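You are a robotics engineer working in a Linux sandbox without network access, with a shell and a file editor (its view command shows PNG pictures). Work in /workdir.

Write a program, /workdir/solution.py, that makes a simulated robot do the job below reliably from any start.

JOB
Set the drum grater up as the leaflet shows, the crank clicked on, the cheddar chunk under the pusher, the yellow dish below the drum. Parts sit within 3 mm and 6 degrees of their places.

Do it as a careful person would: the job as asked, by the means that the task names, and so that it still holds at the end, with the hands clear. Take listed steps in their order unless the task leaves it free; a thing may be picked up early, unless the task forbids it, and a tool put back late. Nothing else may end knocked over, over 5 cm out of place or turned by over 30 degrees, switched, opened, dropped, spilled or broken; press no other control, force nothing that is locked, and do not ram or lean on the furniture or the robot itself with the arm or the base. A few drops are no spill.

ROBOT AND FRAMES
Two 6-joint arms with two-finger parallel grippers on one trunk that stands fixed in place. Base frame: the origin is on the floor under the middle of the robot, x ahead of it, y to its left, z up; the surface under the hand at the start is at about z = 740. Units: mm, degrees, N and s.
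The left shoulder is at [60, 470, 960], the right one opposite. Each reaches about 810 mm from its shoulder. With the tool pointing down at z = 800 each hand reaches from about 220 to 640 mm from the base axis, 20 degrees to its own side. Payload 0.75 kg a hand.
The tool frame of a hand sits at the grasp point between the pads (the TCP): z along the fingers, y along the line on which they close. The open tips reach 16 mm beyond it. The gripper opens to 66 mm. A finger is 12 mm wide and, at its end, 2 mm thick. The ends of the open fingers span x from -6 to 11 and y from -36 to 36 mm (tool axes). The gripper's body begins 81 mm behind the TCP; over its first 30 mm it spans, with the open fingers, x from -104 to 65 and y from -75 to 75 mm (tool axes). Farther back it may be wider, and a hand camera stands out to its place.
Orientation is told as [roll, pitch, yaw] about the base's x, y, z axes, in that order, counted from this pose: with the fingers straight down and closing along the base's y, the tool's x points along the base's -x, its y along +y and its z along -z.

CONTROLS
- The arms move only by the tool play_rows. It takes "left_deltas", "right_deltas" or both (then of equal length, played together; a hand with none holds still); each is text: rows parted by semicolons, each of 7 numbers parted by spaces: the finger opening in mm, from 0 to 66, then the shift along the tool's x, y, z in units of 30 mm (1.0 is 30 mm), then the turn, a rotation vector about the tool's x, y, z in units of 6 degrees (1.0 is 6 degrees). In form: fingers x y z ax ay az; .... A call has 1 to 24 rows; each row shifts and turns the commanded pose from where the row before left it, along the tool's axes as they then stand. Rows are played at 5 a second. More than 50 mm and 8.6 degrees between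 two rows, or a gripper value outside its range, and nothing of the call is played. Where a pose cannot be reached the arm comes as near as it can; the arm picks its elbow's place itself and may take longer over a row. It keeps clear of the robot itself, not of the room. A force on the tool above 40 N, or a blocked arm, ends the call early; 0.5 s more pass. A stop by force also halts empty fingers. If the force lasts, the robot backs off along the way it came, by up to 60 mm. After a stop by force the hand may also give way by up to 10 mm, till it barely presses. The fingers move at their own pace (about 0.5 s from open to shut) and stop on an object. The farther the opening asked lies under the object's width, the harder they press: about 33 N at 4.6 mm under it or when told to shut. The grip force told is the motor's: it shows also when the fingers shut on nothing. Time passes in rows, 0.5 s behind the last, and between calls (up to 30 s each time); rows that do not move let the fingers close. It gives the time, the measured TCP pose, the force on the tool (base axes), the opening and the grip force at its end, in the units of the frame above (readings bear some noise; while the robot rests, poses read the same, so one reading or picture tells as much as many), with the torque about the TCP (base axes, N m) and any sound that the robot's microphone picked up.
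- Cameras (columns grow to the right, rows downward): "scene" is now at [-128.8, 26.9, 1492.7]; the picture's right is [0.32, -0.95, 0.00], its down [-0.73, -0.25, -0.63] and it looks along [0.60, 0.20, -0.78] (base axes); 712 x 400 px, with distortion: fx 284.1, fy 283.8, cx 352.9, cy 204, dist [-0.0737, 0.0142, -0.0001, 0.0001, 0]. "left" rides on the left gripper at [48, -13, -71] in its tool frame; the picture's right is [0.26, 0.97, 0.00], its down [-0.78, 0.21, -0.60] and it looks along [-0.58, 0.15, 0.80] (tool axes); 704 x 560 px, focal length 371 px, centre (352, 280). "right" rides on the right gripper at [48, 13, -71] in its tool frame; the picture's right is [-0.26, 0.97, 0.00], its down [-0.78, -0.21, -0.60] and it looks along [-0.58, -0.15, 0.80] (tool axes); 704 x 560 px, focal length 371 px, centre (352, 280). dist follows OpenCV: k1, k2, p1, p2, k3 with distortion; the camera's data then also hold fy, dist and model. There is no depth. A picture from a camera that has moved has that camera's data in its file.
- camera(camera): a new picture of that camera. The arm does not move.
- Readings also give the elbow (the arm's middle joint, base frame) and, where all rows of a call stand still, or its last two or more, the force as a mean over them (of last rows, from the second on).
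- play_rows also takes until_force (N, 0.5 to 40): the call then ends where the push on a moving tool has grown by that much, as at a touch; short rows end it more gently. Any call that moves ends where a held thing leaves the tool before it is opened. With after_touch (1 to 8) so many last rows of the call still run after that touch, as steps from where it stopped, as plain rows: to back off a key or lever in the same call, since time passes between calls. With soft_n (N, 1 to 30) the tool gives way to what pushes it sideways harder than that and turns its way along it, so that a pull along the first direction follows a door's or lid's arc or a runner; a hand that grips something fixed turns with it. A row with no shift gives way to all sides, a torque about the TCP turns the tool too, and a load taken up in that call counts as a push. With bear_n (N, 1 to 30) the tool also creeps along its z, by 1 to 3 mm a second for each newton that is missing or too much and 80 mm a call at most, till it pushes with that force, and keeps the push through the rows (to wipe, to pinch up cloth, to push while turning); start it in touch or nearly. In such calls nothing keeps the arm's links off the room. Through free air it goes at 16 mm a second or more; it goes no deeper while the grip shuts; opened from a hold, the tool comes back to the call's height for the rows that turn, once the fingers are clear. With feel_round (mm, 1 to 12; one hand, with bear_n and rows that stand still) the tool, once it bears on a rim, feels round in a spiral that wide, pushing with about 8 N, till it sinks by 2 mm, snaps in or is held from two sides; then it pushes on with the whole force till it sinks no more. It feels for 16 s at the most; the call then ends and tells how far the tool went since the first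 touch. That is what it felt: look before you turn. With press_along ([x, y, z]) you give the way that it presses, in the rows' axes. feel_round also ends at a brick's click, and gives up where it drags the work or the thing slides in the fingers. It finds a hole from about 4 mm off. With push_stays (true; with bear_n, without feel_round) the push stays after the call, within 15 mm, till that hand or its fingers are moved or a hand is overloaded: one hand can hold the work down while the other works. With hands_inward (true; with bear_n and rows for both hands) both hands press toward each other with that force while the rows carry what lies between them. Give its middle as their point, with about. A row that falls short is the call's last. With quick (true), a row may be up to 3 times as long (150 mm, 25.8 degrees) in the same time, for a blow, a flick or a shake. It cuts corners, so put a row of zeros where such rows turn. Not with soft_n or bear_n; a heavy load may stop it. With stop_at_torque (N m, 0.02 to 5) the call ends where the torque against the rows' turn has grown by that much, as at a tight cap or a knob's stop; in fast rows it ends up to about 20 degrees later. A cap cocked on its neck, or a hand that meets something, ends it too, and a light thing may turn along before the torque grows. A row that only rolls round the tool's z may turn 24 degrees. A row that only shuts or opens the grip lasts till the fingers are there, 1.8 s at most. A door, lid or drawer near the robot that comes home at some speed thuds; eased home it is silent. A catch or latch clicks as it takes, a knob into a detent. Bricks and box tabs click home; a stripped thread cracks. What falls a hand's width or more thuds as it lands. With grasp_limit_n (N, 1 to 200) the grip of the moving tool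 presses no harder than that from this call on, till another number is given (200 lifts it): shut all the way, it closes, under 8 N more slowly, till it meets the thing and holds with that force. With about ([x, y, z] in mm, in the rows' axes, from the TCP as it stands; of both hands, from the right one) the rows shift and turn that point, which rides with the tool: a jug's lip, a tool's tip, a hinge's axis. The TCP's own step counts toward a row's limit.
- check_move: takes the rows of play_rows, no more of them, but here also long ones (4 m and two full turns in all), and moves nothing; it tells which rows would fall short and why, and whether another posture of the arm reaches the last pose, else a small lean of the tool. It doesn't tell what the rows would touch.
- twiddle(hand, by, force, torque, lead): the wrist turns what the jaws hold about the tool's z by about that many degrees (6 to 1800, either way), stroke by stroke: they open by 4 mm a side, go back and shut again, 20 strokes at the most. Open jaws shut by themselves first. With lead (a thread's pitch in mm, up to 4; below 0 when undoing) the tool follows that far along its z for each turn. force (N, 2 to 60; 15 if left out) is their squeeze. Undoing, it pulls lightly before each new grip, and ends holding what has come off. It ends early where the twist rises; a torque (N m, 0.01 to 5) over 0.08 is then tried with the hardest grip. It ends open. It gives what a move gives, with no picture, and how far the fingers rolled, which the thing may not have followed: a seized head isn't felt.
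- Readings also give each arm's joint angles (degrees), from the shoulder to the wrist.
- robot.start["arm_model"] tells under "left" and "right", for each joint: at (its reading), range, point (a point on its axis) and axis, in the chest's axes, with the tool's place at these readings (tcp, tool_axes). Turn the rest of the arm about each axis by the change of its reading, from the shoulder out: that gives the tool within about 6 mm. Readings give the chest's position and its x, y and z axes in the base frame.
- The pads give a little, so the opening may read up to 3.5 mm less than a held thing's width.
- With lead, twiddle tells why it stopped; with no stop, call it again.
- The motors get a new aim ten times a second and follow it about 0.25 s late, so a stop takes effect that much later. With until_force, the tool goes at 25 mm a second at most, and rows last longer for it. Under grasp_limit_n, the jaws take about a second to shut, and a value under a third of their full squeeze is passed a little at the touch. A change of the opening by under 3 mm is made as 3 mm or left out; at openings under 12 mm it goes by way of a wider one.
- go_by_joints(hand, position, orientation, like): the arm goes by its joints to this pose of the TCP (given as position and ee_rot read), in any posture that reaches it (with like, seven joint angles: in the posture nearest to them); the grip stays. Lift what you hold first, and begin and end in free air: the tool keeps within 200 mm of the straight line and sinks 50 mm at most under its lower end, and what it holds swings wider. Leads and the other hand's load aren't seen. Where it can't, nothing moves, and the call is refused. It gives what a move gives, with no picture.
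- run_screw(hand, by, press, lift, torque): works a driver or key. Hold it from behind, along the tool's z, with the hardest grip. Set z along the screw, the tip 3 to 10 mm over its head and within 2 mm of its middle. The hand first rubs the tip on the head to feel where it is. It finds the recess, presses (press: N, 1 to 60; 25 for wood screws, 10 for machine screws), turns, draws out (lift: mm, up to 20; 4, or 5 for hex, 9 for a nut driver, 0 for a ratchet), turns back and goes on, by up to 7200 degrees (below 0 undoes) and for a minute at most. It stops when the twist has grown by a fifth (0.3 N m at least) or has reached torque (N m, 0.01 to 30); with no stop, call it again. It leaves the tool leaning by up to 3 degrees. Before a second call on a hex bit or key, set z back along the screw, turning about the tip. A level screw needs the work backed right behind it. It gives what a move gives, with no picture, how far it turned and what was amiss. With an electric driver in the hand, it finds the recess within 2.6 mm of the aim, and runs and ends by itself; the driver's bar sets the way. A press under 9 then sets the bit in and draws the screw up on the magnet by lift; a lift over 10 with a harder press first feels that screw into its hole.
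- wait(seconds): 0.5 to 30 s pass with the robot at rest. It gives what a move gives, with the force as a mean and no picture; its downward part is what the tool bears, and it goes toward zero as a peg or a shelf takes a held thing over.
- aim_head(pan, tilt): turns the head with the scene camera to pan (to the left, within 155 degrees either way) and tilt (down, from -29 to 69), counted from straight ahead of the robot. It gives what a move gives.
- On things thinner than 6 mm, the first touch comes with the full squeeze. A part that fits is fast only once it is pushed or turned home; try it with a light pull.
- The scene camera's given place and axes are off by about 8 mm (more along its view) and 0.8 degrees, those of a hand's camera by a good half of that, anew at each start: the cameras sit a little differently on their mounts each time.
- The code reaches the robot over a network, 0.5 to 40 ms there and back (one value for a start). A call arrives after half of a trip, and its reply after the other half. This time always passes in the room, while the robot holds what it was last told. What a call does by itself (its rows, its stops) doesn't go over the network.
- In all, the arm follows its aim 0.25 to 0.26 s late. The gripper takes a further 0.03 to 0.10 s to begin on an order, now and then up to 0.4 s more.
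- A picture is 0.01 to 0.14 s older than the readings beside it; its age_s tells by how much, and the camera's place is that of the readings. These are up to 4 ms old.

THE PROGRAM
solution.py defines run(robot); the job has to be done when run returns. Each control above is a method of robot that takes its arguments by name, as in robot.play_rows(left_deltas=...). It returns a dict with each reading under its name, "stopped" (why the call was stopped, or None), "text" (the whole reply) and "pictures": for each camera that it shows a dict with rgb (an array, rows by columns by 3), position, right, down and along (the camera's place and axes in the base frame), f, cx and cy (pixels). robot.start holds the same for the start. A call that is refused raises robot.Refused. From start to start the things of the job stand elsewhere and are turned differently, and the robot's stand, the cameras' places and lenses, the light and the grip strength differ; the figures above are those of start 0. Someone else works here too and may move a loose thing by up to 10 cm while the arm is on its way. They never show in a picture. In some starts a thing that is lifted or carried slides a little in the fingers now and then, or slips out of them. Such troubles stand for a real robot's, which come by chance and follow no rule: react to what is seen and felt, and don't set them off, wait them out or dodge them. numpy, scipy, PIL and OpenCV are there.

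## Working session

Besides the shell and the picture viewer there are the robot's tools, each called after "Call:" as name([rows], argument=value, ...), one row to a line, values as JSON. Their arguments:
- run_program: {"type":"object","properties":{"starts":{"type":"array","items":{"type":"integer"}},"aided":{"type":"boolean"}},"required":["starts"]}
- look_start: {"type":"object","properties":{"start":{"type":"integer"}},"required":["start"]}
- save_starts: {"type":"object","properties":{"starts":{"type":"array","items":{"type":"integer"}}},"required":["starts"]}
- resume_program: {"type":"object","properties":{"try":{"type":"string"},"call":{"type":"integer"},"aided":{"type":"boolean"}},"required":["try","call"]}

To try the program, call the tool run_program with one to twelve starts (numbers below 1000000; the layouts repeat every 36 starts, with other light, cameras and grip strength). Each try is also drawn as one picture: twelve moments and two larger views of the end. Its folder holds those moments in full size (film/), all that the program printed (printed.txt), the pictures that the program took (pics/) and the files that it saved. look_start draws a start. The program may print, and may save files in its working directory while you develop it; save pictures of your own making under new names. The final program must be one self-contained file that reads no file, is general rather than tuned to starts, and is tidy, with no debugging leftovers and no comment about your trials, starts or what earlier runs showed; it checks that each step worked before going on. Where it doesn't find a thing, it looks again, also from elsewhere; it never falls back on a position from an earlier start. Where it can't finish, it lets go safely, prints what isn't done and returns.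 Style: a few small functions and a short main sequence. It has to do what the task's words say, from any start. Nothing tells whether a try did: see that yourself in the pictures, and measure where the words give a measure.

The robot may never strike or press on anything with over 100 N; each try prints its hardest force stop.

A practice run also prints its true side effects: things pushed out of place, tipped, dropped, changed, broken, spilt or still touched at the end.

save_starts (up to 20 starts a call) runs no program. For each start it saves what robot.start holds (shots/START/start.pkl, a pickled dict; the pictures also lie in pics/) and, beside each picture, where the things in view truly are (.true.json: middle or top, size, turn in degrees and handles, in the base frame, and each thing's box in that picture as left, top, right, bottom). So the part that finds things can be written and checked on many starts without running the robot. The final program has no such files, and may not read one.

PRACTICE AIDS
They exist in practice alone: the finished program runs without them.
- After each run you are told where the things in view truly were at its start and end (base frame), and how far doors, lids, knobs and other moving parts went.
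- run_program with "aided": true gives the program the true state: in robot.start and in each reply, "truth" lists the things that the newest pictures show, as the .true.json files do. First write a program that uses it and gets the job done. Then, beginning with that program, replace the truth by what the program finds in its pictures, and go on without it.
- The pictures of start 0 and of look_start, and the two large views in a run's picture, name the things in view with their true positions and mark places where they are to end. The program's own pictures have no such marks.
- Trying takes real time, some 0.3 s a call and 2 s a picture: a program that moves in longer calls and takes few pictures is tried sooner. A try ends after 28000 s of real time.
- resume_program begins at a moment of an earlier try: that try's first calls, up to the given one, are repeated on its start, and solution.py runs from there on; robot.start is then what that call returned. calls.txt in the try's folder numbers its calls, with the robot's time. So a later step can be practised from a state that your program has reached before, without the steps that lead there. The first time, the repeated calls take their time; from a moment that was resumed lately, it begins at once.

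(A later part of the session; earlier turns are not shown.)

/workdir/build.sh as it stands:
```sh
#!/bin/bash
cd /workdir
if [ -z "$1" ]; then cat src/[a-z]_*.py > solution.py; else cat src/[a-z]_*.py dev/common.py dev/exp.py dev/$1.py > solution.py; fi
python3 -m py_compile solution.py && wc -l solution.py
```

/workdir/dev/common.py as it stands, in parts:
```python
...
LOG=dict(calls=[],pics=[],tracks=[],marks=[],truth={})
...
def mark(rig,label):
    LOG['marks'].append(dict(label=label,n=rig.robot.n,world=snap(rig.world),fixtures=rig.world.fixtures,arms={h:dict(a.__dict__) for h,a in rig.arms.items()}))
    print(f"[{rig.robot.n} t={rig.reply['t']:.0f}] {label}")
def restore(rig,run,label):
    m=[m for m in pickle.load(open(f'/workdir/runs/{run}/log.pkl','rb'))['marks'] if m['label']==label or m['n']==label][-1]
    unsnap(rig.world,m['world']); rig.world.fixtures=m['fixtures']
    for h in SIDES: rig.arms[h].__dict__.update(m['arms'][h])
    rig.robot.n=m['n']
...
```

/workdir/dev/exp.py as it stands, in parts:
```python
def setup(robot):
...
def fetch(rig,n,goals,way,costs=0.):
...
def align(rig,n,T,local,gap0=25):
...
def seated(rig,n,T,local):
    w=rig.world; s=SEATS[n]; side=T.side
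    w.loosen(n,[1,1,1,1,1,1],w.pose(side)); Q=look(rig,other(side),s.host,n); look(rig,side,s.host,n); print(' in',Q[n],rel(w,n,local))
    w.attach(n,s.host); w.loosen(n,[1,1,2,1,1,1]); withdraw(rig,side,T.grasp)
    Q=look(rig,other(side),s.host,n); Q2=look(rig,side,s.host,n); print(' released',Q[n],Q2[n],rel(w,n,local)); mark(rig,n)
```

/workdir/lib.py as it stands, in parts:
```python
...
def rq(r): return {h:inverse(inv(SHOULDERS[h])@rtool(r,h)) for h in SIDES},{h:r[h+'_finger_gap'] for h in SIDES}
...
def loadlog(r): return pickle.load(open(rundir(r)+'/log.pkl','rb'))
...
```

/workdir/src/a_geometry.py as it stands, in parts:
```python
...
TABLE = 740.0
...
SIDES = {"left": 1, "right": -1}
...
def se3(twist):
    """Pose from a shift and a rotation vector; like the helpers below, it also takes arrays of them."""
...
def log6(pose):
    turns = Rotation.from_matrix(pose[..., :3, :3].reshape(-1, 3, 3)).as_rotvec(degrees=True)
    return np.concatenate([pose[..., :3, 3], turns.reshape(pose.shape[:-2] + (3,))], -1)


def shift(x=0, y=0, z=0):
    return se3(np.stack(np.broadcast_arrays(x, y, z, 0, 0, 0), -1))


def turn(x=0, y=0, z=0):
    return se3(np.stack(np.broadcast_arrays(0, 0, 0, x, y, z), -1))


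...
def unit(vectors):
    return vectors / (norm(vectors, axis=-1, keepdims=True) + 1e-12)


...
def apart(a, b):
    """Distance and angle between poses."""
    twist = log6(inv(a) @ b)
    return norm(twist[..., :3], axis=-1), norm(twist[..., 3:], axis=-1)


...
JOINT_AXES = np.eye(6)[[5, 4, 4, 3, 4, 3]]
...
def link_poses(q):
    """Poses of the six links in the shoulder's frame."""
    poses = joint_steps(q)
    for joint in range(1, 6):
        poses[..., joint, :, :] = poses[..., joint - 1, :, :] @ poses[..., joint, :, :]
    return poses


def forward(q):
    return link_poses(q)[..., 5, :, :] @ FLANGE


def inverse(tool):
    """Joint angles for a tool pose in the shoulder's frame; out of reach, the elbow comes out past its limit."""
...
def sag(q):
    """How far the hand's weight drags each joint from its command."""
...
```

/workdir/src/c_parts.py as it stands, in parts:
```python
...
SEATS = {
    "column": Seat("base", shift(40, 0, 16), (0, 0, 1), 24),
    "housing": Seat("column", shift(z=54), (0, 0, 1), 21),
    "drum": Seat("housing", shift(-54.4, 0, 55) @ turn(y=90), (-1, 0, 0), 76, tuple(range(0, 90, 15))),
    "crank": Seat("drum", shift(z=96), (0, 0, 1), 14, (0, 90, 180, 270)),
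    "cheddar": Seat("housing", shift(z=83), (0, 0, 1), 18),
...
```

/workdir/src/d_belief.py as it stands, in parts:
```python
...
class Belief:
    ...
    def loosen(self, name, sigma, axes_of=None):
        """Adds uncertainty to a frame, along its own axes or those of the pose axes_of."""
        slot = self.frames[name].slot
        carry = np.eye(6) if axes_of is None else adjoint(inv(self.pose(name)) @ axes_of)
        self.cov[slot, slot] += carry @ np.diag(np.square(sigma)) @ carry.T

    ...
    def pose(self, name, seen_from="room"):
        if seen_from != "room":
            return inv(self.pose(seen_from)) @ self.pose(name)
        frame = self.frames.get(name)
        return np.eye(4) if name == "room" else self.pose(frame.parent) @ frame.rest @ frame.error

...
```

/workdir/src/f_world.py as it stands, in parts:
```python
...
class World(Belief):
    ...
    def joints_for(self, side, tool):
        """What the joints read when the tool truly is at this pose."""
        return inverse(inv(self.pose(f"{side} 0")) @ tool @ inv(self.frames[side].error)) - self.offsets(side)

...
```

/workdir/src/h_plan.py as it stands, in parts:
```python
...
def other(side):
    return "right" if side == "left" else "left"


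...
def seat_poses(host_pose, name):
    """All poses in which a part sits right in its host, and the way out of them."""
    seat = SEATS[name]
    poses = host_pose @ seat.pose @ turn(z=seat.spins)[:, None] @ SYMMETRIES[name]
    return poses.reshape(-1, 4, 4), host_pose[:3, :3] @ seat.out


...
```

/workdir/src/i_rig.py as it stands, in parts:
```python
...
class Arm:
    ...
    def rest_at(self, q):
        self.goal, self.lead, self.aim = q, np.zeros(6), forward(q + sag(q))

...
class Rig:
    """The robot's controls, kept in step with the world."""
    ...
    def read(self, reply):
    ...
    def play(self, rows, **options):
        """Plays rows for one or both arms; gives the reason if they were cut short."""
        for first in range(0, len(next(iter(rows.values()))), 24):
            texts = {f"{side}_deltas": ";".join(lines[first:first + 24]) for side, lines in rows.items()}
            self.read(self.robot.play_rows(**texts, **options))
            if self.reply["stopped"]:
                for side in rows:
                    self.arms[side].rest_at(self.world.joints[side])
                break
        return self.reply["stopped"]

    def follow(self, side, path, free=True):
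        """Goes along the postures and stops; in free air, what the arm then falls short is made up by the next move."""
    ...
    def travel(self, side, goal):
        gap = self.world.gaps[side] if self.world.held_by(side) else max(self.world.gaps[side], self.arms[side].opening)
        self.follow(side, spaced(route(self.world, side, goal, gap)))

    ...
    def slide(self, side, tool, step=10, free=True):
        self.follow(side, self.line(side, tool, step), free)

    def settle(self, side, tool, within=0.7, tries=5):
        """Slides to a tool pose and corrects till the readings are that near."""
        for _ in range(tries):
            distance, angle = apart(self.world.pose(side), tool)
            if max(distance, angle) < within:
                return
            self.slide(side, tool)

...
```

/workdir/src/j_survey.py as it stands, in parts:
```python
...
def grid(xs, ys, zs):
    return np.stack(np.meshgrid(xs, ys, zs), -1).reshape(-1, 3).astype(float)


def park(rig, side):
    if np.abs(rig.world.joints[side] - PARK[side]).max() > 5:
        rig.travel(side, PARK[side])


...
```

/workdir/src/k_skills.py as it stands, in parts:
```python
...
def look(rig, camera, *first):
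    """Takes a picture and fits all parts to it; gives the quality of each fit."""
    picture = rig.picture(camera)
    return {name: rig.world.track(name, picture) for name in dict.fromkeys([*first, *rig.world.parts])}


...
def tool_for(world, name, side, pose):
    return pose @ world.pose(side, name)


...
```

View /workdir/v/a.png

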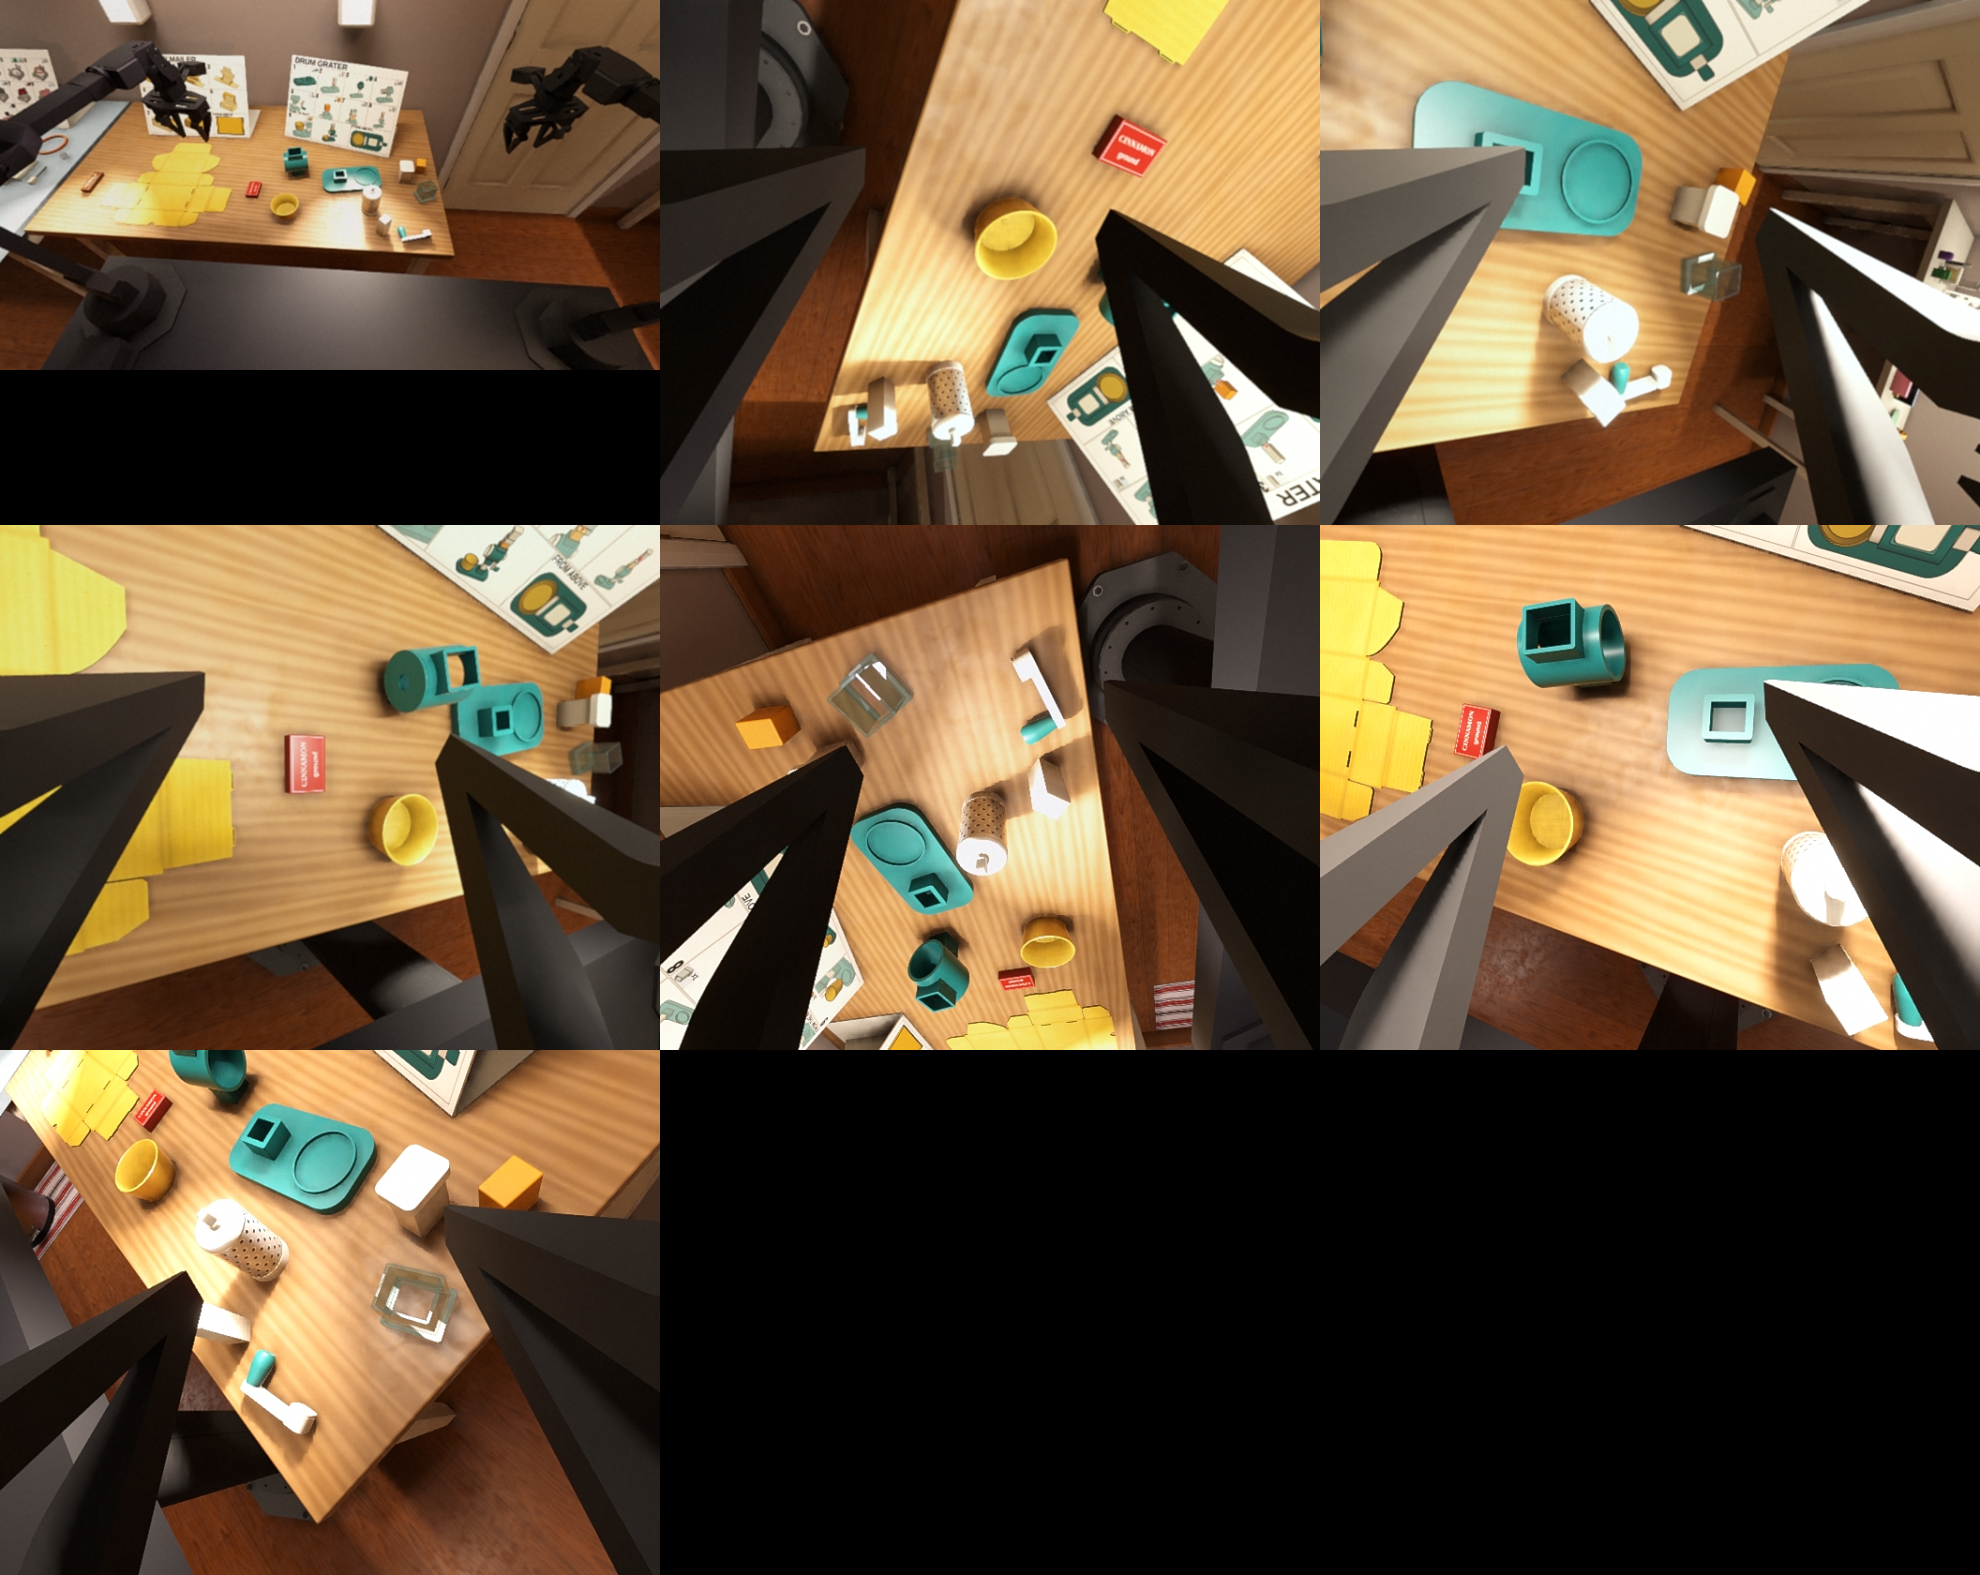

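```bash
cd /workdir && python3 - <<'E'
import re
s=open('src/i_rig.py').read()
s=s.replace('''                for side in rows:
                    self.arms[side].rest_at(self.world.joints[side])
                break''','''                for side in rows:
                    self.arms[side].rest_at(self.world.joints[side])
                    self.arms[side].aim = forward(self.world.joints[side])
                break''')
open('src/i_rig.py','w').write(s)
E
cat > dev/e2.py <<'E'
def off(w,n,local):
    s=SEATS[n]; P=w.pose(n,s.host); o=np.array(s.out,float); d=P[:3,3]-local[:3,3]
    return d@o-s.depth, d-o*(d@o), log6(inv(local)@P)[3:]
def probe(rig,n,side,local,wig,depth,bias):
    w=rig.world; s=SEATS[n]; o=np.array(s.out,float); u=unit(np.cross(o,[0.3,1,0.1])); v=np.cross(o,u)
    ds=np.r_[np.linspace(3,-depth,10),np.full(10 if wig else 0,-depth)]; k=np.arange(len(ds)); r=wig*np.clip((k-4)/10,0,1); r[-1]=0
    P=np.outer(ds+s.depth,o)+r[:,None]*(np.outer(np.cos(k*1.2),u)+np.outer(np.sin(k*1.2),v))+bias
    rig.follow(side,w.joints_for(side,w.pose(s.host)@shift(*P.T)@local@w.pose(side,n)),False)
def dev(robot):
    rig=setup(robot); w=rig.world
    for n in ('column','housing'):
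        s=SEATS[n]; goals,out=seat_poses(w.pose(s.host),n)
        T=fetch(rig,n,goals,out*(s.depth+25)); local=inv(w.pose(s.host))@T.pose
        local=min(seat_poses(np.eye(4),n)[0],key=lambda M:apart(M,local)[1]); side=T.side
        at=align(rig,n,T,local); mark(rig,n+' aligned')
        for k in range(12):
            wig=[0,2][k%2]
            rig.settle(side,tool_for(w,n,side,at(4)),0.8,3); a=off(w,n,local)
            probe(rig,n,side,local,wig,7,0); b=off(w,n,local)
            print(f' w{wig} pre {a[0]:.1f} {a[1][:2]} end {b[0]:.1f} {b[1][:2]} {b[2]}')
            if k>=8 and b[0]<-3: break
            rig.slide(side,tool_for(w,n,side,at(7)),3,False)
            if k%4==3:
                w.loosen(n,[.5,.2,.5,.5,1,.5],w.pose(side)); w.loosen('base',[.5,.5,0,0,0,.3]); a=off(w,n,local); look(rig,other(side),s.host,n); look(rig,side,s.host,n); b=off(w,n,local); print('  relook',b[1]-a[1],b[2]-a[2])
        rig.slide(side,tool_for(w,n,side,at(-s.depth-4)),2,False); print(' end',off(w,n,local))
        seated(rig,n,T,local)
E
./build.sh e2
```

```text
1230 solution.py
```

Call:
run_program(starts=[51,54], aided=true)

```text
start 51: the program ran to its end; ended at 341 s after 169 calls; force stops 0; side effects: none; picture: runs/012_start51/film.png
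truly, at the start (base frame, mm): grater base middle [488.0, 40.0, 760.0], turned -89.0 degrees; grater column middle [361.0, 92.0, 777.0], turned 131.0 degrees; grater housing middle [546.0, 244.0, 790.0], turned 116.0 degrees; shredding drum middle [441.0, 283.0, 795.0], turned -107.0 degrees; cheddar chunk middle [370.0, -7.0, 761.0], turned -49.0 degrees; feed chute middle [331.0, -136.0, 770.0], turned -110.0 degrees; food pusher middle [440.0, -116.0, 773.0], turned -102.0 degrees; yellow dish middle [324.0, 251.0, 761.0], turned -103.0 degrees; grater crank middle [588.0, 86.0, 752.0], turned -81.0 degrees; cinnamon tin middle [435.0, 370.0, 748.0], turned 0.0 degrees; yellow mailer right inner wall middle [391.0, 477.0, 741.0], turned to 0.0 degrees (shut 90.0, open 0.0); yellow mailer right wall top middle [391.0, 509.0, 741.0], turned to 0.0 degrees (shut 90.0, open 0.0); yellow mailer right outer wall middle [391.0, 542.0, 741.0], turned to -0.0 degrees (shut 90.0, open 0.0); yellow mailer right front ear middle [308.0, 551.0, 741.0], turned to -0.0 degrees (shut 90.0, open 0.0); yellow mailer right back ear middle [473.0, 551.0, 741.0], turned to 0.0 degrees (shut 90.0, open 0.0)
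truly, at the end (base frame, mm): grater base middle [488.0, 40.0, 760.0], turned -89.0 degrees; grater column middle [489.0, 0.0, 793.0], turned 90.0 degrees; grater housing middle [489.0, 0.0, 861.0], turned 90.0 degrees; shredding drum middle [441.0, 283.0, 795.0], turned -107.0 degrees; cheddar chunk middle [370.0, -7.0, 761.0], turned -49.0 degrees; feed chute middle [331.0, -136.0, 770.0], turned -110.0 degrees; food pusher middle [440.0, -116.0, 773.0], turned -102.0 degrees; yellow dish middle [324.0, 251.0, 761.0], turned -103.0 degrees; grater crank middle [588.0, 86.0, 752.0], turned -81.0 degrees; leaflet middle [771.0, 33.0, 873.0], turned -83.0 degrees; cinnamon tin middle [435.0, 370.0, 748.0], turned 0.0 degrees
truly, parts that move: yellow mailer right inner wall turns from 90 (shut) to 0 (open) degrees: 0 at the start, 0 to 0 on the way, 0 at the end; yellow mailer right wall top turns from 90 (shut) to 0 (open) degrees: 0 at the start, 0 to 0 on the way, 0 at the end; yellow mailer right outer wall turns from 90 (shut) to 0 (open) degrees: -0 at the start, -0 to -0 on the way, -0 at the end; yellow mailer right front ear turns from 90 (shut) to 0 (open) degrees: -0 at the start, -0 to -0 on the way, -0 at the end; yellow mailer right back ear turns from 90 (shut) to 0 (open) degrees: 0 at the start, 0 to 0 on the way, 0 at the end; yellow mailer right lid wing turns from 90 (shut) to 0 (open) degrees: 0 at the start, 0 to 0 on the way, 0 at the end; yellow mailer front wall turns from 90 (shut) to 0 (open) degrees: 0 at the start, 0 to 0 on the way, 0 at the end
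6 -0.01  0.01  0.2 ]
 carry q 0.896834
 obs 0.8650381 0.80409706 [-0.45 -1.93 32.93 -0.36  0.1  -0.52]
 own 0.8994806 0.852016 [-0.46 -1.91 32.91 -0.35  0.1  -0.43] [0.54 0.28 0.25 0.27 0.49 0.32]
[41 t=98] column aligned
 w0 pre 4.7 [1.77 0.07] end -8.3 [-0.72 -0.16] [ 0.3  -0.27  0.18]
 w2 pre 3.5 [0.05 0.41] end -2.1 [1.03 1.18] [-0.24  0.32  0.15]
 w0 pre 6.1 [3.12 0.84] end -7.0 [-0.6  -0.78] [ 0.01 -0.1  -0.03]
 w2 pre 3.1 [-1.08 -0.55] end -8.5 [-1.01 -0.83] [ 0.13 -0.25 -0.39]
  relook [-0.29  0.41  0.  ] [-0.18  0.02 -0.17]
 w0 pre 2.5 [-0.94 -0.59] end -0.1 [1.96 1.7 ] [-0.49  0.45 -0.14]
 w2 pre 4.8 [ 0.52 -0.55] end -8.3 [-1.24 -0.61] [ 0.2  -0.22 -0.22]
 w0 pre 4.3 [-0.08 -0.6 ] end -3.8 [-0.99 -0.71] [0.18 0.07 0.22]
 w2 pre 2.7 [0.66 0.24] end -5.9 [-0.69 -0.71] [ 0.03 -0.38 -0.26]
  relook [-0.06  0.2   0.  ] [-0.11  0.05 -0.08]
 w0 pre 4.0 [-0.64 -0.38] end -0.0 [1.98 1.06] [-0.42  0.28 -0.36]
 w2 pre 4.0 [ 0.2  -0.34] end -8.7 [-1.01 -0.59] [ 0.24 -0.18 -0.27]
 end (np.float64(-24.27277923239717), array([-0.69, -0.07,  0.  ]), array([ 0.04, -0.11, -0.28]))
 in 0.8181818 [ 0.42 -0.32 -0.05 -0.1  -0.08 -0.32]
 released 0.82366854 0.80775 [-0.13 -0.46  0.04 -0.31 -0.04 -0.28]
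[95 t=199] column
housing left True tilt 45.0 w 41.6 [ 7.07  0.   95.83]
 gap 41.5 q 0.93446517 in hand [-0.52 -0.05 -0.54  0.11 -0.06 -0.2 ]
 carry q 0.96237683
 obs 0.9736595 0.9036258 [ 1.22 -0.59 27.75 -0.2  -0.56 -0.03]
 own 0.94853204 None [ 1.24 -0.67 27.68 -0.19 -0.54 -0.02] [0.34 0.5  0.26 0.45 0.37 0.4 ]
[114 t=244] housing aligned
 w0 pre 2.1 [0.86 3.57] end -2.0 [-1.22 -2.61] [-0.33  0.57  0.33]
 w2 pre 3.9 [-0.05  1.57] end -5.9 [-0.52 -1.07] [-0.37 -0.13  0.22]
 w0 pre 2.9 [-0.43  1.86] end -1.4 [ 0.01 -0.76] [-0.25  0.27 -0.11]
 w2 pre 4.2 [-0.98  0.2 ] end -5.6 [-2.07 -1.93] [-0.12  0.19  0.26]
  relook [-0.78 -0.02  0.  ] [-0.01 -0.05 -0.02]
 w0 pre 3.5 [0.74 1.13] end -1.2 [-1.89 -1.41] [-0.28  0.42  0.  ]
 w2 pre 5.1 [0.82 1.93] end 1.2 [-3.76 -4.65] [-0.8   0.99  0.22]
 w0 pre 1.9 [0.43 1.43] end -3.9 [-0.12  1.41] [ 0.14  0.13 -0.01]
 w2 pre 4.5 [-0.55 -2.04] end -11.1 [0.86 1.74] [ 0.43 -0.14  0.09]
  relook [-0.1  -0.06  0.  ] [-0.1  -0.04  0.09]
 w0 pre 2.9 [0.39 0.14] end -3.7 [0.26 0.44] [ 0.03 -0.11 -0.1 ]
 end (np.float64(-19.499060164964817), array([-0.69, -0.31,  0.  ]), array([-0.13,  0.3 , -0.01]))
 in 0.9724771 [-0.6   0.27  1.64  0.22  0.26  0.07]
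 released 0.99140483 0.87684083 [-0.31 -0.42  1.44  0.13  0.22  0.14]
[169 t=341] housing

start 54: the program ran to its end; ended at 325 s after 157 calls; force stops 0; side effects: none; picture: runs/012_start54/film.png
truly, at the start (base frame, mm): grater base middle [463.0, 48.0, 760.0], turned -88.0 degrees; grater column middle [507.0, 302.0, 777.0], turned -36.0 degrees; grater housing middle [564.0, 226.0, 790.0], turned -178.0 degrees; shredding drum middle [450.0, 210.0, 795.0], turned -88.0 degrees; cheddar chunk middle [525.0, -109.0, 761.0], turned 83.0 degrees; feed chute middle [331.0, 67.0, 770.0], turned -166.0 degrees; food pusher middle [580.0, -218.0, 773.0], turned 136.0 degrees; yellow dish middle [315.0, 264.0, 761.0], turned -129.0 degrees; grater crank middle [356.0, -40.0, 752.0], turned 86.0 degrees; cinnamon tin middle [435.0, 370.0, 748.0], turned 0.0 degrees
truly, at the end (base frame, mm): grater base middle [463.0, 48.0, 760.0], turned -88.0 degrees; grater column middle [465.0, 8.0, 793.0], turned 91.0 degrees; grater housing middle [465.0, 9.0, 861.0], turned 91.0 degrees; shredding drum middle [450.0, 210.0, 795.0], turned -88.0 degrees; cheddar chunk middle [525.0, -109.0, 761.0], turned 83.0 degrees; feed chute middle [331.0, 67.0, 770.0], turned -166.0 degrees; food pusher middle [580.0, -218.0, 773.0], turned 136.0 degrees; yellow dish middle [315.0, 264.0, 761.0], turned -129.0 degrees; grater crank middle [356.0, -40.0, 752.0], turned 86.0 degrees; leaflet middle [749.0, 17.0, 873.0], turned -84.0 degrees; cinnamon tin middle [435.0, 370.0, 748.0], turned 0.0 degrees
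truly, parts that move: yellow mailer right inner wall turns from 90 (shut) to 0 (open) degrees: 0 at the start, 0 to 0 on the way, 0 at the end; yellow mailer right wall top turns from 90 (shut) to 0 (open) degrees: 0 at the start, 0 to 0 on the way, 0 at the end; yellow mailer right outer wall turns from 90 (shut) to 0 (open) degrees: -0 at the start, -0 to -0 on the way, -0 at the end; yellow mailer right back ear turns from 90 (shut) to 0 (open) degrees: 0 at the start, 0 to 0 on the way, 0 at the end; yellow mailer right front ear turns from 90 (shut) to 0 (open) degrees: -0 at the start, -0 to -0 on the way, -0 at the end; yellow mailer right lid wing turns from 90 (shut) to 0 (open) degrees: 0 at the start, 0 to 0 on the way, 0 at the end; yellow mailer front wall turns from 90 (shut) to 0 (open) degrees: 0 at the start, 0 to 0 on the way, 0 at the end
 4.6  58.96]
 gap 28.9 q 0.91563433 in hand [ 0.65 -0.08  0.67 -0.16  0.1   0.04]
 carry q 0.69901323
 obs 0.79852384 0.8505393 [ 1.3  -0.84 31.86  0.06 -0.12  0.08]
 own 0.7099646 0.8025967 [ 1.33 -0.83 31.82  0.06 -0.06  0.12] [0.85 0.41 0.25 0.39 0.71 0.33]
[40 t=105] column aligned
 w0 pre 1.3 [-1.88 -0.28] end -0.6 [-0.34 -0.93] [ 0.15 -0.   -0.03]
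 w2 pre 3.9 [ 0.14 -0.06] end -5.2 [-0.74 -0.21] [-0.25  0.11 -0.23]
 w0 pre 1.6 [ 0.34 -1.26] end -6.1 [-1.01  0.36] [ 0.17 -0.32 -0.  ]
 w2 pre 6.0 [2.55 2.13] end -5.9 [-0.79 -0.44] [ 0.16 -0.16  0.1 ]
  relook [ 0.32 -0.2   0.  ] [ 0.07  0.12 -0.02]
 w0 pre 3.1 [-1.06 -0.41] end -3.2 [0.57 0.34] [-0.09  0.09 -0.22]
 w2 pre 4.2 [ 1.73 -0.36] end -4.4 [-0.79 -0.58] [-0.15 -0.36 -0.17]
 w0 pre 4.5 [2.03 0.31] end -3.3 [-0.83  0.39] [ 0.11  0.08 -0.13]
 w2 pre -1.6 [-1.7  -0.71] end -0.3 [ 3.41 -1.24] [-0.61  0.62 -0.08]
  relook [ 0.4  -0.31  0.  ] [0.21 0.21 0.13]
 w0 pre 4.8 [0.38 0.56] end -8.9 [ 0.26 -0.36] [ 0.24 -0.08 -0.3 ]
 end (np.float64(-24.2356570849405), array([0.21, 0.62, 0.  ]), array([-0.04, -0.19, -0.34]))
 in 0.8880664 [-0.5   0.17 -0.    0.7  -0.04 -0.39]
 released 0.71742964 0.64460903 [-0.33 -0.1  -0.14  0.23  0.43 -0.12]
[94 t=202] column
housing left True tilt 30.0 w 41.6 [ 6.1   0.   97.56]
 gap 41.5 q 0.91458964 in hand [ 0.15  0.05  0.09  0.26  0.6  -0.07]
 carry q 0.9321503
 obs 0.8614525 0.69492906 [ 1.22  0.97 27.66 -0.19 -0.67  0.2 ]
 own 0.95394224 None [ 1.14  0.85 27.7  -0.18 -0.57  0.22] [0.54 0.42 0.27 0.41 0.59 0.41]
[112 t=240] housing aligned
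 w0 pre 3.7 [-0.1   0.08] end -7.7 [-0.4  -0.96] [-0.24  0.3   0.16]
 w2 pre 4.3 [0.37 0.26] end -7.2 [-1.3  -1.81] [-0.3  0.2  0.2]
 w0 pre 1.6 [1.72 2.36] end -5.5 [0.93 1.69] [ 0.17 -0.06 -0.04]
 w2 pre 4.5 [ 0.28 -0.43] end -10.2 [1.18 0.97] [ 0.19 -0.26  0.17]
  relook [-0.32 -0.51  0.  ] [-0.14 -0.23  0.32]
 w0 pre 2.6 [ 0.2 -2.1] end -2.7 [-0.51  2.59] [ 0.11 -0.09 -0.45]
 w2 pre 6.1 [ 0.05 -1.47] end -3.7 [-0.37 -1.54] [-0.23  0.09  0.05]
 w0 pre 7.0 [-0.52  0.06] end 0.1 [-5.53 -3.4 ] [-0.3   1.1   0.55]
 w2 pre 3.4 [-0.29  0.05] end -9.6 [-1.28 -0.51] [ 0.06 -0.08 -0.08]
  relook [ 1.4  -0.03  0.  ] [ 0.07 -1.52  0.22]
 w0 pre 6.2 [-0.71  0.86] end -5.2 [1.03 1.19] [ 0.1  -0.12 -0.15]
 end (np.float64(-19.584164435490493), array([-1.54, -0.86,  0.  ]), array([-0.29,  0.44,  0.09]))
 in 0.97029537 [-1.6  -0.82  1.51 -0.24  0.2   0.05]
 released 0.930068 0.95836115 [-1.33 -0.75  1.3  -0.67 -0.22  0.18]
[157 t=325] housing
```

```bash
cd /workdir && cat > t.py <<'E'
from lib import *
def series(r):
    L=loadlog(r); w0=L['pics'][0]['world']; cmd={h:forward(w0['joints'][h]+sag(w0['joints'][h])) for h in SIDES}; out={h:[] for h in SIDES}
    for n,name,kw,rep in L['calls']:
        if name!='play_rows': continue
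        for h in SIDES:
            if h+'_deltas' not in kw: continue
            for row in kw[h+'_deltas'].split(';'): cmd[h]=cmd[h]@se3(np.array(row.split(),float)[1:]*[30,30,30,6,6,6])
            q=rq(rep)[0][h]; lk=link_poses(q); ax=np.einsum('jab,jb->ja',lk[:,:3,:3],JOINT_AXES[:,3:]); p=forward(q)[:3,3]
            F=np.array(rep.get(h+'_mean force',rep[h+'_force'])); F=np.array(rep[h+'_force']); M=np.array(rep[h+'_wrist_torque'])*1000
            tau=(ax*(np.cross(p-lk[:,:3,3],F)+M)).sum(1)
            out[h].append(np.r_[n,inverse(cmd[h])-q,tau,sag(q),q])
    return {h:np.array(v) for h,v in out.items()}
for r in ['012_start51','012_start54','011_start51','011_start59']:
    S=series(r)
    for h,A in S.items():
        if len(A)<25: continue
        d=np.diff(A,axis=0); near=np.abs(d[:,19:]).max(1)<6; d=d[near]
        if r.startswith('011'): continue
        k=[(d[:,1+j]-d[:,13+j])@d[:,7+j]/((d[:,1+j]-d[:,13+j])**2).sum() for j in range(6)]
        c=[np.corrcoef(d[:,1+j],d[:,7+j])[0,1] for j in range(6)]
        print(r,h,len(d),'Nmm/deg',np.round(k),'corr',np.round(c,2),'sd dq',d[:,1:7].std(0))
E
python3 t.py
```

```text
012_start51 left 104 Nmm/deg [-2331. -1411. -2655.  -832. -3710.   -10.] corr [-0.11 -0.41 -0.37 -0.48 -0.62 -0.03] sd dq [0.07 0.35 0.32 0.24 0.28 0.27]
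012_start54 left 95 Nmm/deg [-1004.   268.  -424.  -409. -3661.   -61.] corr [-0.09  0.06 -0.07 -0.28 -0.65 -0.21] sd dq [0.09 0.32 0.45 0.2  0.39 0.27]
```

```bash
cd /workdir && cat >> t.py <<'E'
A=series('012_start51')['left']; L=loadlog('012_start51'); R={c[0]:c[3] for c in L['calls']}
for a in A:
    if 115<=a[0]<=140: print(int(a[0]),(a[1:7]-a[13:19]).round(2),(a[7:13]/1000).round(2),R[a[0]]['left_force'],R[a[0]].get('left_mean force'))
print(R[120]['text'])
E
python3 t.py | tail -48
```

```text
012_start51 left 104 Nmm/deg [-2331. -1411. -2655.  -832. -3710.   -10.] corr [-0.11 -0.41 -0.37 -0.48 -0.62 -0.03] sd dq [0.07 0.35 0.32 0.24 0.28 0.27]
012_start54 left 95 Nmm/deg [-1004.   268.  -424.  -409. -3661.   -61.] corr [-0.09  0.06 -0.07 -0.28 -0.65 -0.21] sd dq [0.09 0.32 0.45 0.2  0.39 0.27]
115 [ 0.13 -1.26  0.95 -1.27 -0.76  0.8 ] [-0.41  0.55  0.33  0.06  0.03  0.03] [-0.5, -0.5, -1.0] None
116 [ 0.04 -1.19  0.99 -1.26 -0.52  0.82] [ 1.03  0.26 -1.29 -0.13 -1.23  0.01] [6.2, -4.1, -0.7] None
117 [ 0.14 -1.09  0.58 -1.3  -0.73  0.99] [-1.27  1.79  2.83  0.48  1.66  0.03] [-7.5, 5.1, -2.6] None
118 [ 0.01 -0.76  0.65 -1.   -0.5   0.94] [ 0.04 -0.52  0.37 -0.02  0.65 -0.07] [-2.0, 2.5, 1.3] None
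119 [ 0.07 -1.54  0.42 -1.27 -0.57  0.82] [-1.33  2.59  2.97  0.56  1.45  0.07] [-6.4, 3.8, -4.0] None
120 [ 0.07 -1.42  0.9  -1.41 -0.5   1.24] [ 0.7   0.65 -0.6   0.01 -0.8  -0.04] [4.4, -3.0, -1.1] None
121 [ 0.05 -1.76  0.95 -1.2  -0.52  0.7 ] [ 0.32  2.06  0.51  0.35 -0.55  0.07] [2.8, -2.3, -3.6] None
122 [ 0.05 -1.67  0.71 -0.93 -0.58  0.68] [-0.03  1.32  0.82  0.24  0.05 -0.01] [-0.2, 0.0, -2.2] None
123 [ 0.2  -1.51  0.7  -1.36 -0.21  1.04] [ 0.56  1.57 -0.19  0.13 -0.87 -0.06] [4.7, -3.8, -2.7] None
124 [ 0.2  -1.94  1.06 -1.15 -0.56  0.94] [ 1.46  1.94 -0.47  0.21 -1.35  0.  ] [7.4, -4.4, -3.4] None
125 [ 0.2  -1.74  1.1  -1.21 -0.62  0.91] [ 1.    0.87 -1.32 -0.02 -1.53  0.03] [7.7, -5.8, -1.7] None
126 [ 0.04 -1.8   1.08 -1.18 -0.6   0.84] [ 0.82  1.09 -1.16 -0.05 -1.46 -0.02] [7.5, -6.0, -2.0] None
127 [ 0.21 -1.82  0.99 -1.36 -0.59  1.13] [ 0.31  1.79  0.75  0.38 -0.25  0.02] [1.4, -0.9, -3.0] None
128 [ 0.11 -1.31  1.03 -1.38 -0.86  1.14] [-0.28  0.99  1.41  0.35  0.81 -0.01] [-2.9, 2.6, -1.2] None
129 [ 0.11 -1.97  0.93 -1.2  -0.63  0.68] [0.04 2.7  2.01 0.52 0.55 0.  ] [-1.1, 1.5, -4.2] None
130 [ 0.09 -1.83  1.25 -1.16 -0.44  0.83] [ 1.3   0.56 -2.07 -0.12 -2.04  0.05] [10.0, -7.5, -1.3] None
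131 [ 0.13 -1.85  1.17 -1.62 -0.98  1.36] [-1.27  2.04  2.89  0.56  1.62  0.11] [-7.2, 4.9, -3.1] None
132 [ 0.14 -1.79  0.97 -1.24 -0.78  0.89] [ 0.79  1.02 -0.75 -0.01 -1.14 -0.08] [5.7, -4.4, -1.8] None
133 [ 0.19 -2.02  1.58 -1.36 -0.7   1.32] [ 0.16  1.43  0.02  0.14 -0.68 -0.04] [3.1, -3.2, -2.5] None
134 [ 0.2  -1.82  0.9  -1.32 -0.73  1.03] [ 0.39  1.99  1.44  0.39  0.27 -0.06] [-0.4, 1.3, -3.1] None
137 [ 0.13 -1.88  1.3  -1.43 -1.    1.43] [-0.11  1.5   0.66  0.14 -0.02 -0.05] [1.0, -1.2, -2.3] None
138 [ 0.1  -1.94  1.2  -1.25 -0.44  0.96] [ 0.72  1.18 -0.91 -0.03 -1.35 -0.05] [6.5, -5.4, -2.2] None
139 [ 0.09 -1.95  1.19 -1.33 -0.69  1.1 ] [-0.31  1.21  0.98  0.2   0.3  -0.02] [-1.2, 0.5, -1.9] None
140 [ 0.08 -1.68  1.64 -1.33 -0.88  1.31] [ 0.33  0.02 -0.76 -0.08 -0.62 -0.01] [3.2, -2.6, -0.1] None
t: 254.8
left_position: [493.0, 7.0, 930.2]
left_ee_rot: [2.8, 46.3, 94.9]
left_force: [4.4, -3.0, -1.1]
left_wrist_torque: [0.08, 0.09, -0.04]
left_finger_gap: 41.5
left_grip_force: 32.9
left_joint angles: [36.5, 42.0, 0.0, 62.5, 45.9, 53.2, 108.9]
left_elbow: [257.1, 324.0, 1142.9]
right_position: [435.5, -29.0, 840.3]
right_ee_rot: [-69.7, 57.3, 105.2]
right_force: [-0.1, -1.9, 0.0]
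right_wrist_torque: [0.07, 0.01, 0.05]
right_finger_gap: 66.0
right_grip_force: 0.0
right_joint angles: [68.2, 52.8, 0.0, 83.3, -96.7, 68.7, -13.5]
right_elbow: [162.1, -215.1, 1093.9]
left joints allow a turn about the tool's z of: [280.0, -60.0]
chest position: [0.1, -0.2, 960.0]
chest axes: [[1.0, 0.0, 0.0], [0.0, 1.0, 0.0], [0.0, 0.0, 1.0]]
head pan, tilt: [4.0, 50.0]
```

```bash
cd /workdir && sed -i 's/"housing": Seat("column", shift(z=54), (0, 0, 1), 21)/"housing": Seat("column", shift(z=55), (0, 0, 1), 20)/' src/c_parts.py && cat > dev/e3.py <<'E'
def dev(robot):
    rig=Rig(robot); w=rig.world; restore(rig,'012_start51','housing'); w.table_spots=grid(np.arange(320,540,20),np.arange(-160,200,20),TABLE)
    park(rig,'right'); park(rig,'left'); h='left'; D=[]
    for yaw,tilt in ((-50,0),(-100,35),(0,30)):
        tip=shift(370,100,TABLE)@turn(z=yaw)@turn(y=180-tilt)@shift(-3,0,-16)
        rig.arms[h].opening=0; rig.travel(h,w.joints_for(h,shift(z=40)@tip)); rig.slide(h,shift(z=3)@tip); a=rig.arms[h]; q0=a.goal
        for d in ((0,0,-12),(0,0,-20),(8,0,-20),(0,8,-20),(-8,0,-20),(0,-8,-20),(0,0,-26),(0,0,-10),(0,0,5)):
            rig.slide(h,shift(*d)@tip,4,False); D.append((yaw,a.goal,w.joints[h],np.array(rig.reply[h+'_force']),np.array(rig.reply[h+'_wrist_torque'])))
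        rig.slide(h,shift(z=40)@tip)
    LOG['D']=D
E
./build.sh e3
```

```text
1214 solution.py
```

Call:
resume_program(try="012_start51", call=169, aided=true)

```text
start 51: the program ran to its end; ended at 365 s after 8 calls; force stops 1, the hardest at 40 N; side effects: gr housing is still touched; picture: runs/013_start51/film.png
truly, at the start (base frame, mm): grater base middle [488.0, 40.0, 760.0], turned -89.0 degrees; grater column middle [361.0, 92.0, 777.0], turned 131.0 degrees; grater housing middle [546.0, 244.0, 790.0], turned 116.0 degrees; shredding drum middle [441.0, 283.0, 795.0], turned -107.0 degrees; cheddar chunk middle [370.0, -7.0, 761.0], turned -49.0 degrees; feed chute middle [331.0, -136.0, 770.0], turned -110.0 degrees; food pusher middle [440.0, -116.0, 773.0], turned -102.0 degrees; yellow dish middle [324.0, 251.0, 761.0], turned -103.0 degrees; grater crank middle [588.0, 86.0, 752.0], turned -81.0 degrees; cinnamon tin middle [435.0, 370.0, 748.0], turned 0.0 degrees; yellow mailer right inner wall middle [391.0, 477.0, 741.0], turned to 0.0 degrees (shut 90.0, open 0.0); yellow mailer right wall top middle [391.0, 509.0, 741.0], turned to 0.0 degrees (shut 90.0, open 0.0); yellow mailer right outer wall middle [391.0, 542.0, 741.0], turned to -0.0 degrees (shut 90.0, open 0.0); yellow mailer right front ear middle [308.0, 551.0, 741.0], turned to -0.0 degrees (shut 90.0, open 0.0); yellow mailer right back ear middle [473.0, 551.0, 741.0], turned to 0.0 degrees (shut 90.0, open 0.0)
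truly, at the end (base frame, mm): grater base middle [488.0, 40.0, 760.0], turned -89.0 degrees; grater column middle [489.0, 0.0, 793.0], turned 90.0 degrees; grater housing middle [490.0, 0.0, 861.0], turned 90.0 degrees; shredding drum middle [441.0, 283.0, 795.0], turned -107.0 degrees; cheddar chunk middle [370.0, -7.0, 761.0], turned -49.0 degrees; feed chute middle [331.0, -136.0, 770.0], turned -110.0 degrees; food pusher middle [440.0, -116.0, 773.0], turned -102.0 degrees; yellow dish middle [324.0, 251.0, 761.0], turned -103.0 degrees; grater crank middle [588.0, 86.0, 752.0], turned -81.0 degrees; cinnamon tin middle [435.0, 370.0, 748.0], turned 0.0 degrees; yellow mailer right inner wall middle [391.0, 477.0, 741.0], turned to 0.0 degrees (shut 90.0, open 0.0); leaflet middle [771.0, 33.0, 873.0], turned -83.0 degrees; yellow mailer right wall top middle [391.0, 509.0, 741.0], turned to 0.0 degrees (shut 90.0, open 0.0); yellow mailer right outer wall middle [391.0, 542.0, 741.0], turned to -0.0 degrees (shut 90.0, open 0.0)
truly, parts that move: yellow mailer right inner wall turns from 90 (shut) to 0 (open) degrees: 0 at the start, 0 to 0 on the way, 0 at the end; yellow mailer right wall top turns from 90 (shut) to 0 (open) degrees: 0 at the start, 0 to 0 on the way, 0 at the end; yellow mailer right outer wall turns from 90 (shut) to 0 (open) degrees: -0 at the start, -0 to -0 on the way, -0 at the end; yellow mailer right front ear turns from 90 (shut) to 0 (open) degrees: -0 at the start, -0 to -0 on the way, -0 at the end; yellow mailer right back ear turns from 90 (shut) to 0 (open) degrees: 0 at the start, 0 to 0 on the way, 0 at the end; yellow mailer right lid wing turns from 90 (shut) to 0 (open) degrees: 0 at the start, 0 to 0 on the way, 0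 at the end; yellow mailer front wall turns from 90 (shut) to 0 (open) degrees: 0 at the start, 0 to 0 on the way, 0 at the end
Traceback (most recent call last):
  File "solution.py", line 1159, in run
    try: dev(spy)
         ~~~^^^^^
  File "solution.py", line 1212, in dev
    rig.slide(h,shift(*d)@tip,4,False); D.append((yaw,a.goal,w.joints[h],np.array(rig.reply[h+'_force']),np.array(rig.reply[h+'_wrist_torque'])))
    ~~~~~~~~~^^^^^^^^^^^^^^^^^^^^^^^^^
  File "solution.py", line 1000, in slide
    self.follow(side, self.line(side, tool, step), free)
    ~~~~~~~~~~~^^^^^^^^^^^^^^^^^^^^^^^^^^^^^^^^^^^^^^^^^
  File "solution.py", line 981, in follow
    raise Trouble(f"the {side} arm was stopped: {stopped}")
<run_path>.Trouble: the left arm was stopped: stopped in row 5 (left hand): the force on the tool passed its limit at 40 N (the readings are from after the stop); the commanded pose is now the measured one
```

```bash
cd /workdir && python3 -c "
from lib import *
L=loadlog('013_start51')
for n,name,kw,r in L['calls']: print(n,r['left_position'],r['left_ee_rot'],r['left_force'],r['left_wrist_torque'],r['left_finger_gap'])
"; cat runs/013_start51/calls.txt | tail -5 | cut -c1-200
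```

```text
170 [492.5, 47.8, 954.2] [2.4, 47.6, 94.7] [5.2, -3.9, 0.2] [0.1, 0.12, 0.01] 57.4
171 [492.4, 47.9, 954.2] [2.4, 47.6, 94.7] [4.7, -2.9, -0.5] [0.11, 0.1, -0.02] 57.4
172 [396.7, 381.0, 1066.7] [-1.8, -5.8, -14.9] [8.4, -2.1, 3.7] [-0.03, 0.14, 0.1] 57.4
173 [397.7, 380.8, 1066.7] [-1.7, -6.1, -14.9] [2.3, 0.0, 3.1] [-0.07, 0.14, 0.05] 57.4
174 [372.5, 102.6, 787.9] [0.5, 1.2, -47.2] [0.6, -0.1, 0.0] [0.08, 0.08, -0.02] 0.0
175 [373.4, 97.4, 757.4] [-1.2, -0.7, -46.7] [5.7, -5.3, -1.5] [0.03, -0.04, -0.11] 0.0
176 [373.6, 97.3, 756.2] [-1.1, -0.3, -46.5] [-7.4, 8.2, 16.9] [0.08, -0.02, -0.01] 0.0
177 [372.5, 95.8, 756.4] [-1.1, -0.3, -46.8] [5.2, -6.0, 2.3] [0.19, 0.11, -0.01] 0.1
173 355.0 s play_rows
174 359.6 s play_rows
175 361.6 s play_rows
176 363.5 s play_rows
177 364.9 s play_rows
```

View /workdir/runs/013_start51/film.png

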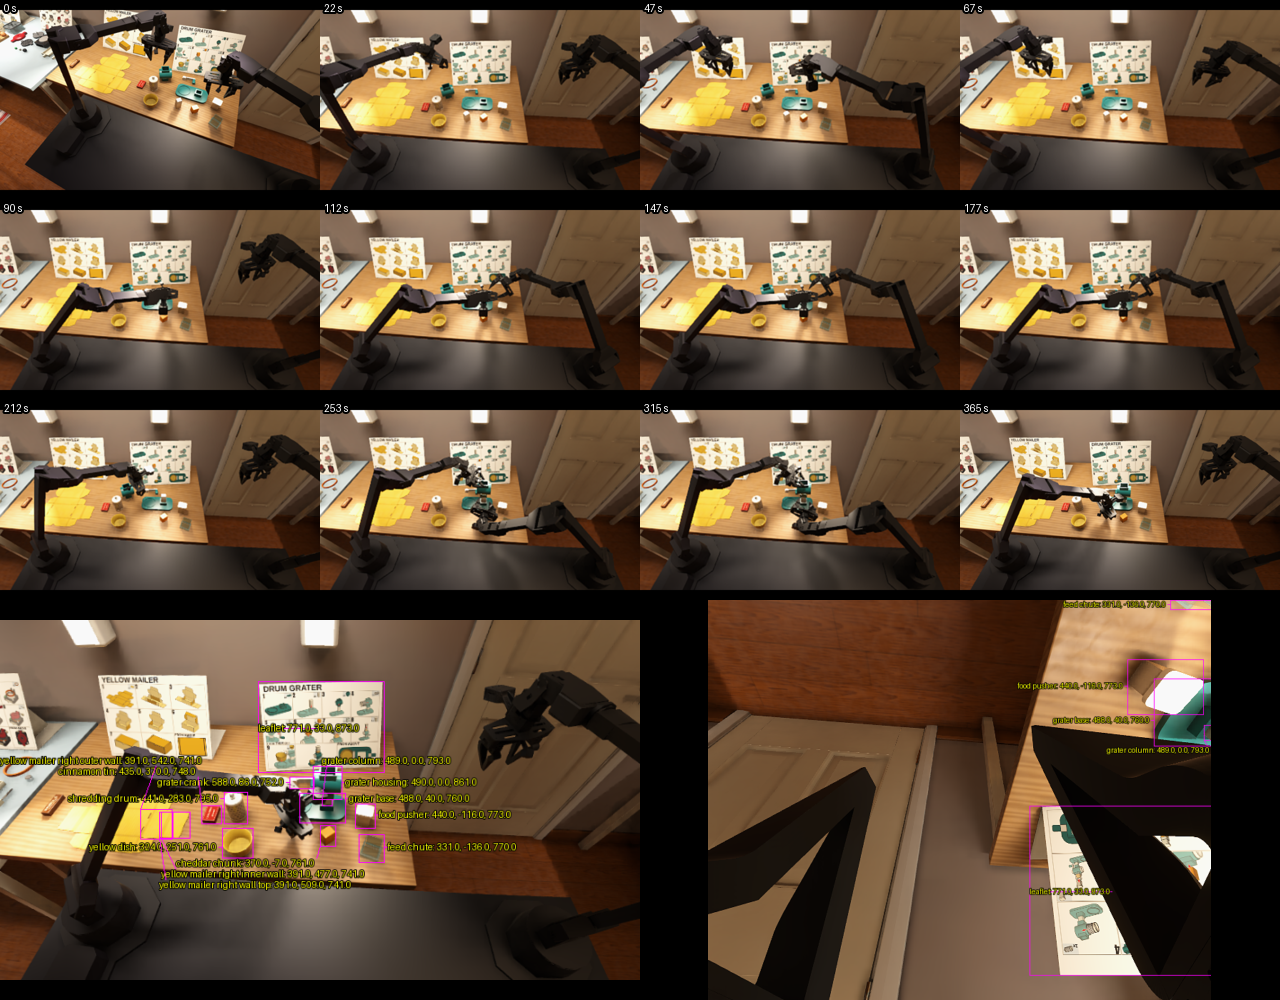

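```bash
cd /workdir && cat > dev/e3.py <<'E'
def dev(robot):
    rig=Rig(robot); w=rig.world; restore(rig,'012_start51','housing'); w.table_spots=grid(np.arange(320,540,20),np.arange(-160,200,20),TABLE)
    park(rig,'right'); park(rig,'left'); h='left'; D=LOG['D']=[]
    for yaw,tilt in ((-50,10),(-100,35),(-20,35)):
        tip=shift(345,100,TABLE)@turn(z=yaw)@turn(y=180-tilt)@shift(-3,0,-16)
        rig.arms[h].opening=0; rig.travel(h,w.joints_for(h,shift(z=40)@tip)); rig.slide(h,shift(z=3)@tip); a=rig.arms[h]; q0=a.goal
        try:
          for d in ((0,0,-6),(0,0,-11),(6,0,-11),(0,6,-11),(-6,0,-11),(0,-6,-11),(0,0,-13),(0,0,-6),(0,0,5)):
            rig.slide(h,shift(*d)@tip,4,False); rig.read(robot.wait(seconds=1)); D.append((yaw,a.goal,w.joints[h],np.array(rig.reply[h+'_mean force']),np.array(rig.reply[h+'_wrist_torque'])))
        except Trouble as e: print(yaw,d,'stop')
        rig.slide(h,shift(z=40)@tip)
E
./build.sh e3
```

```text
1215 solution.py
```

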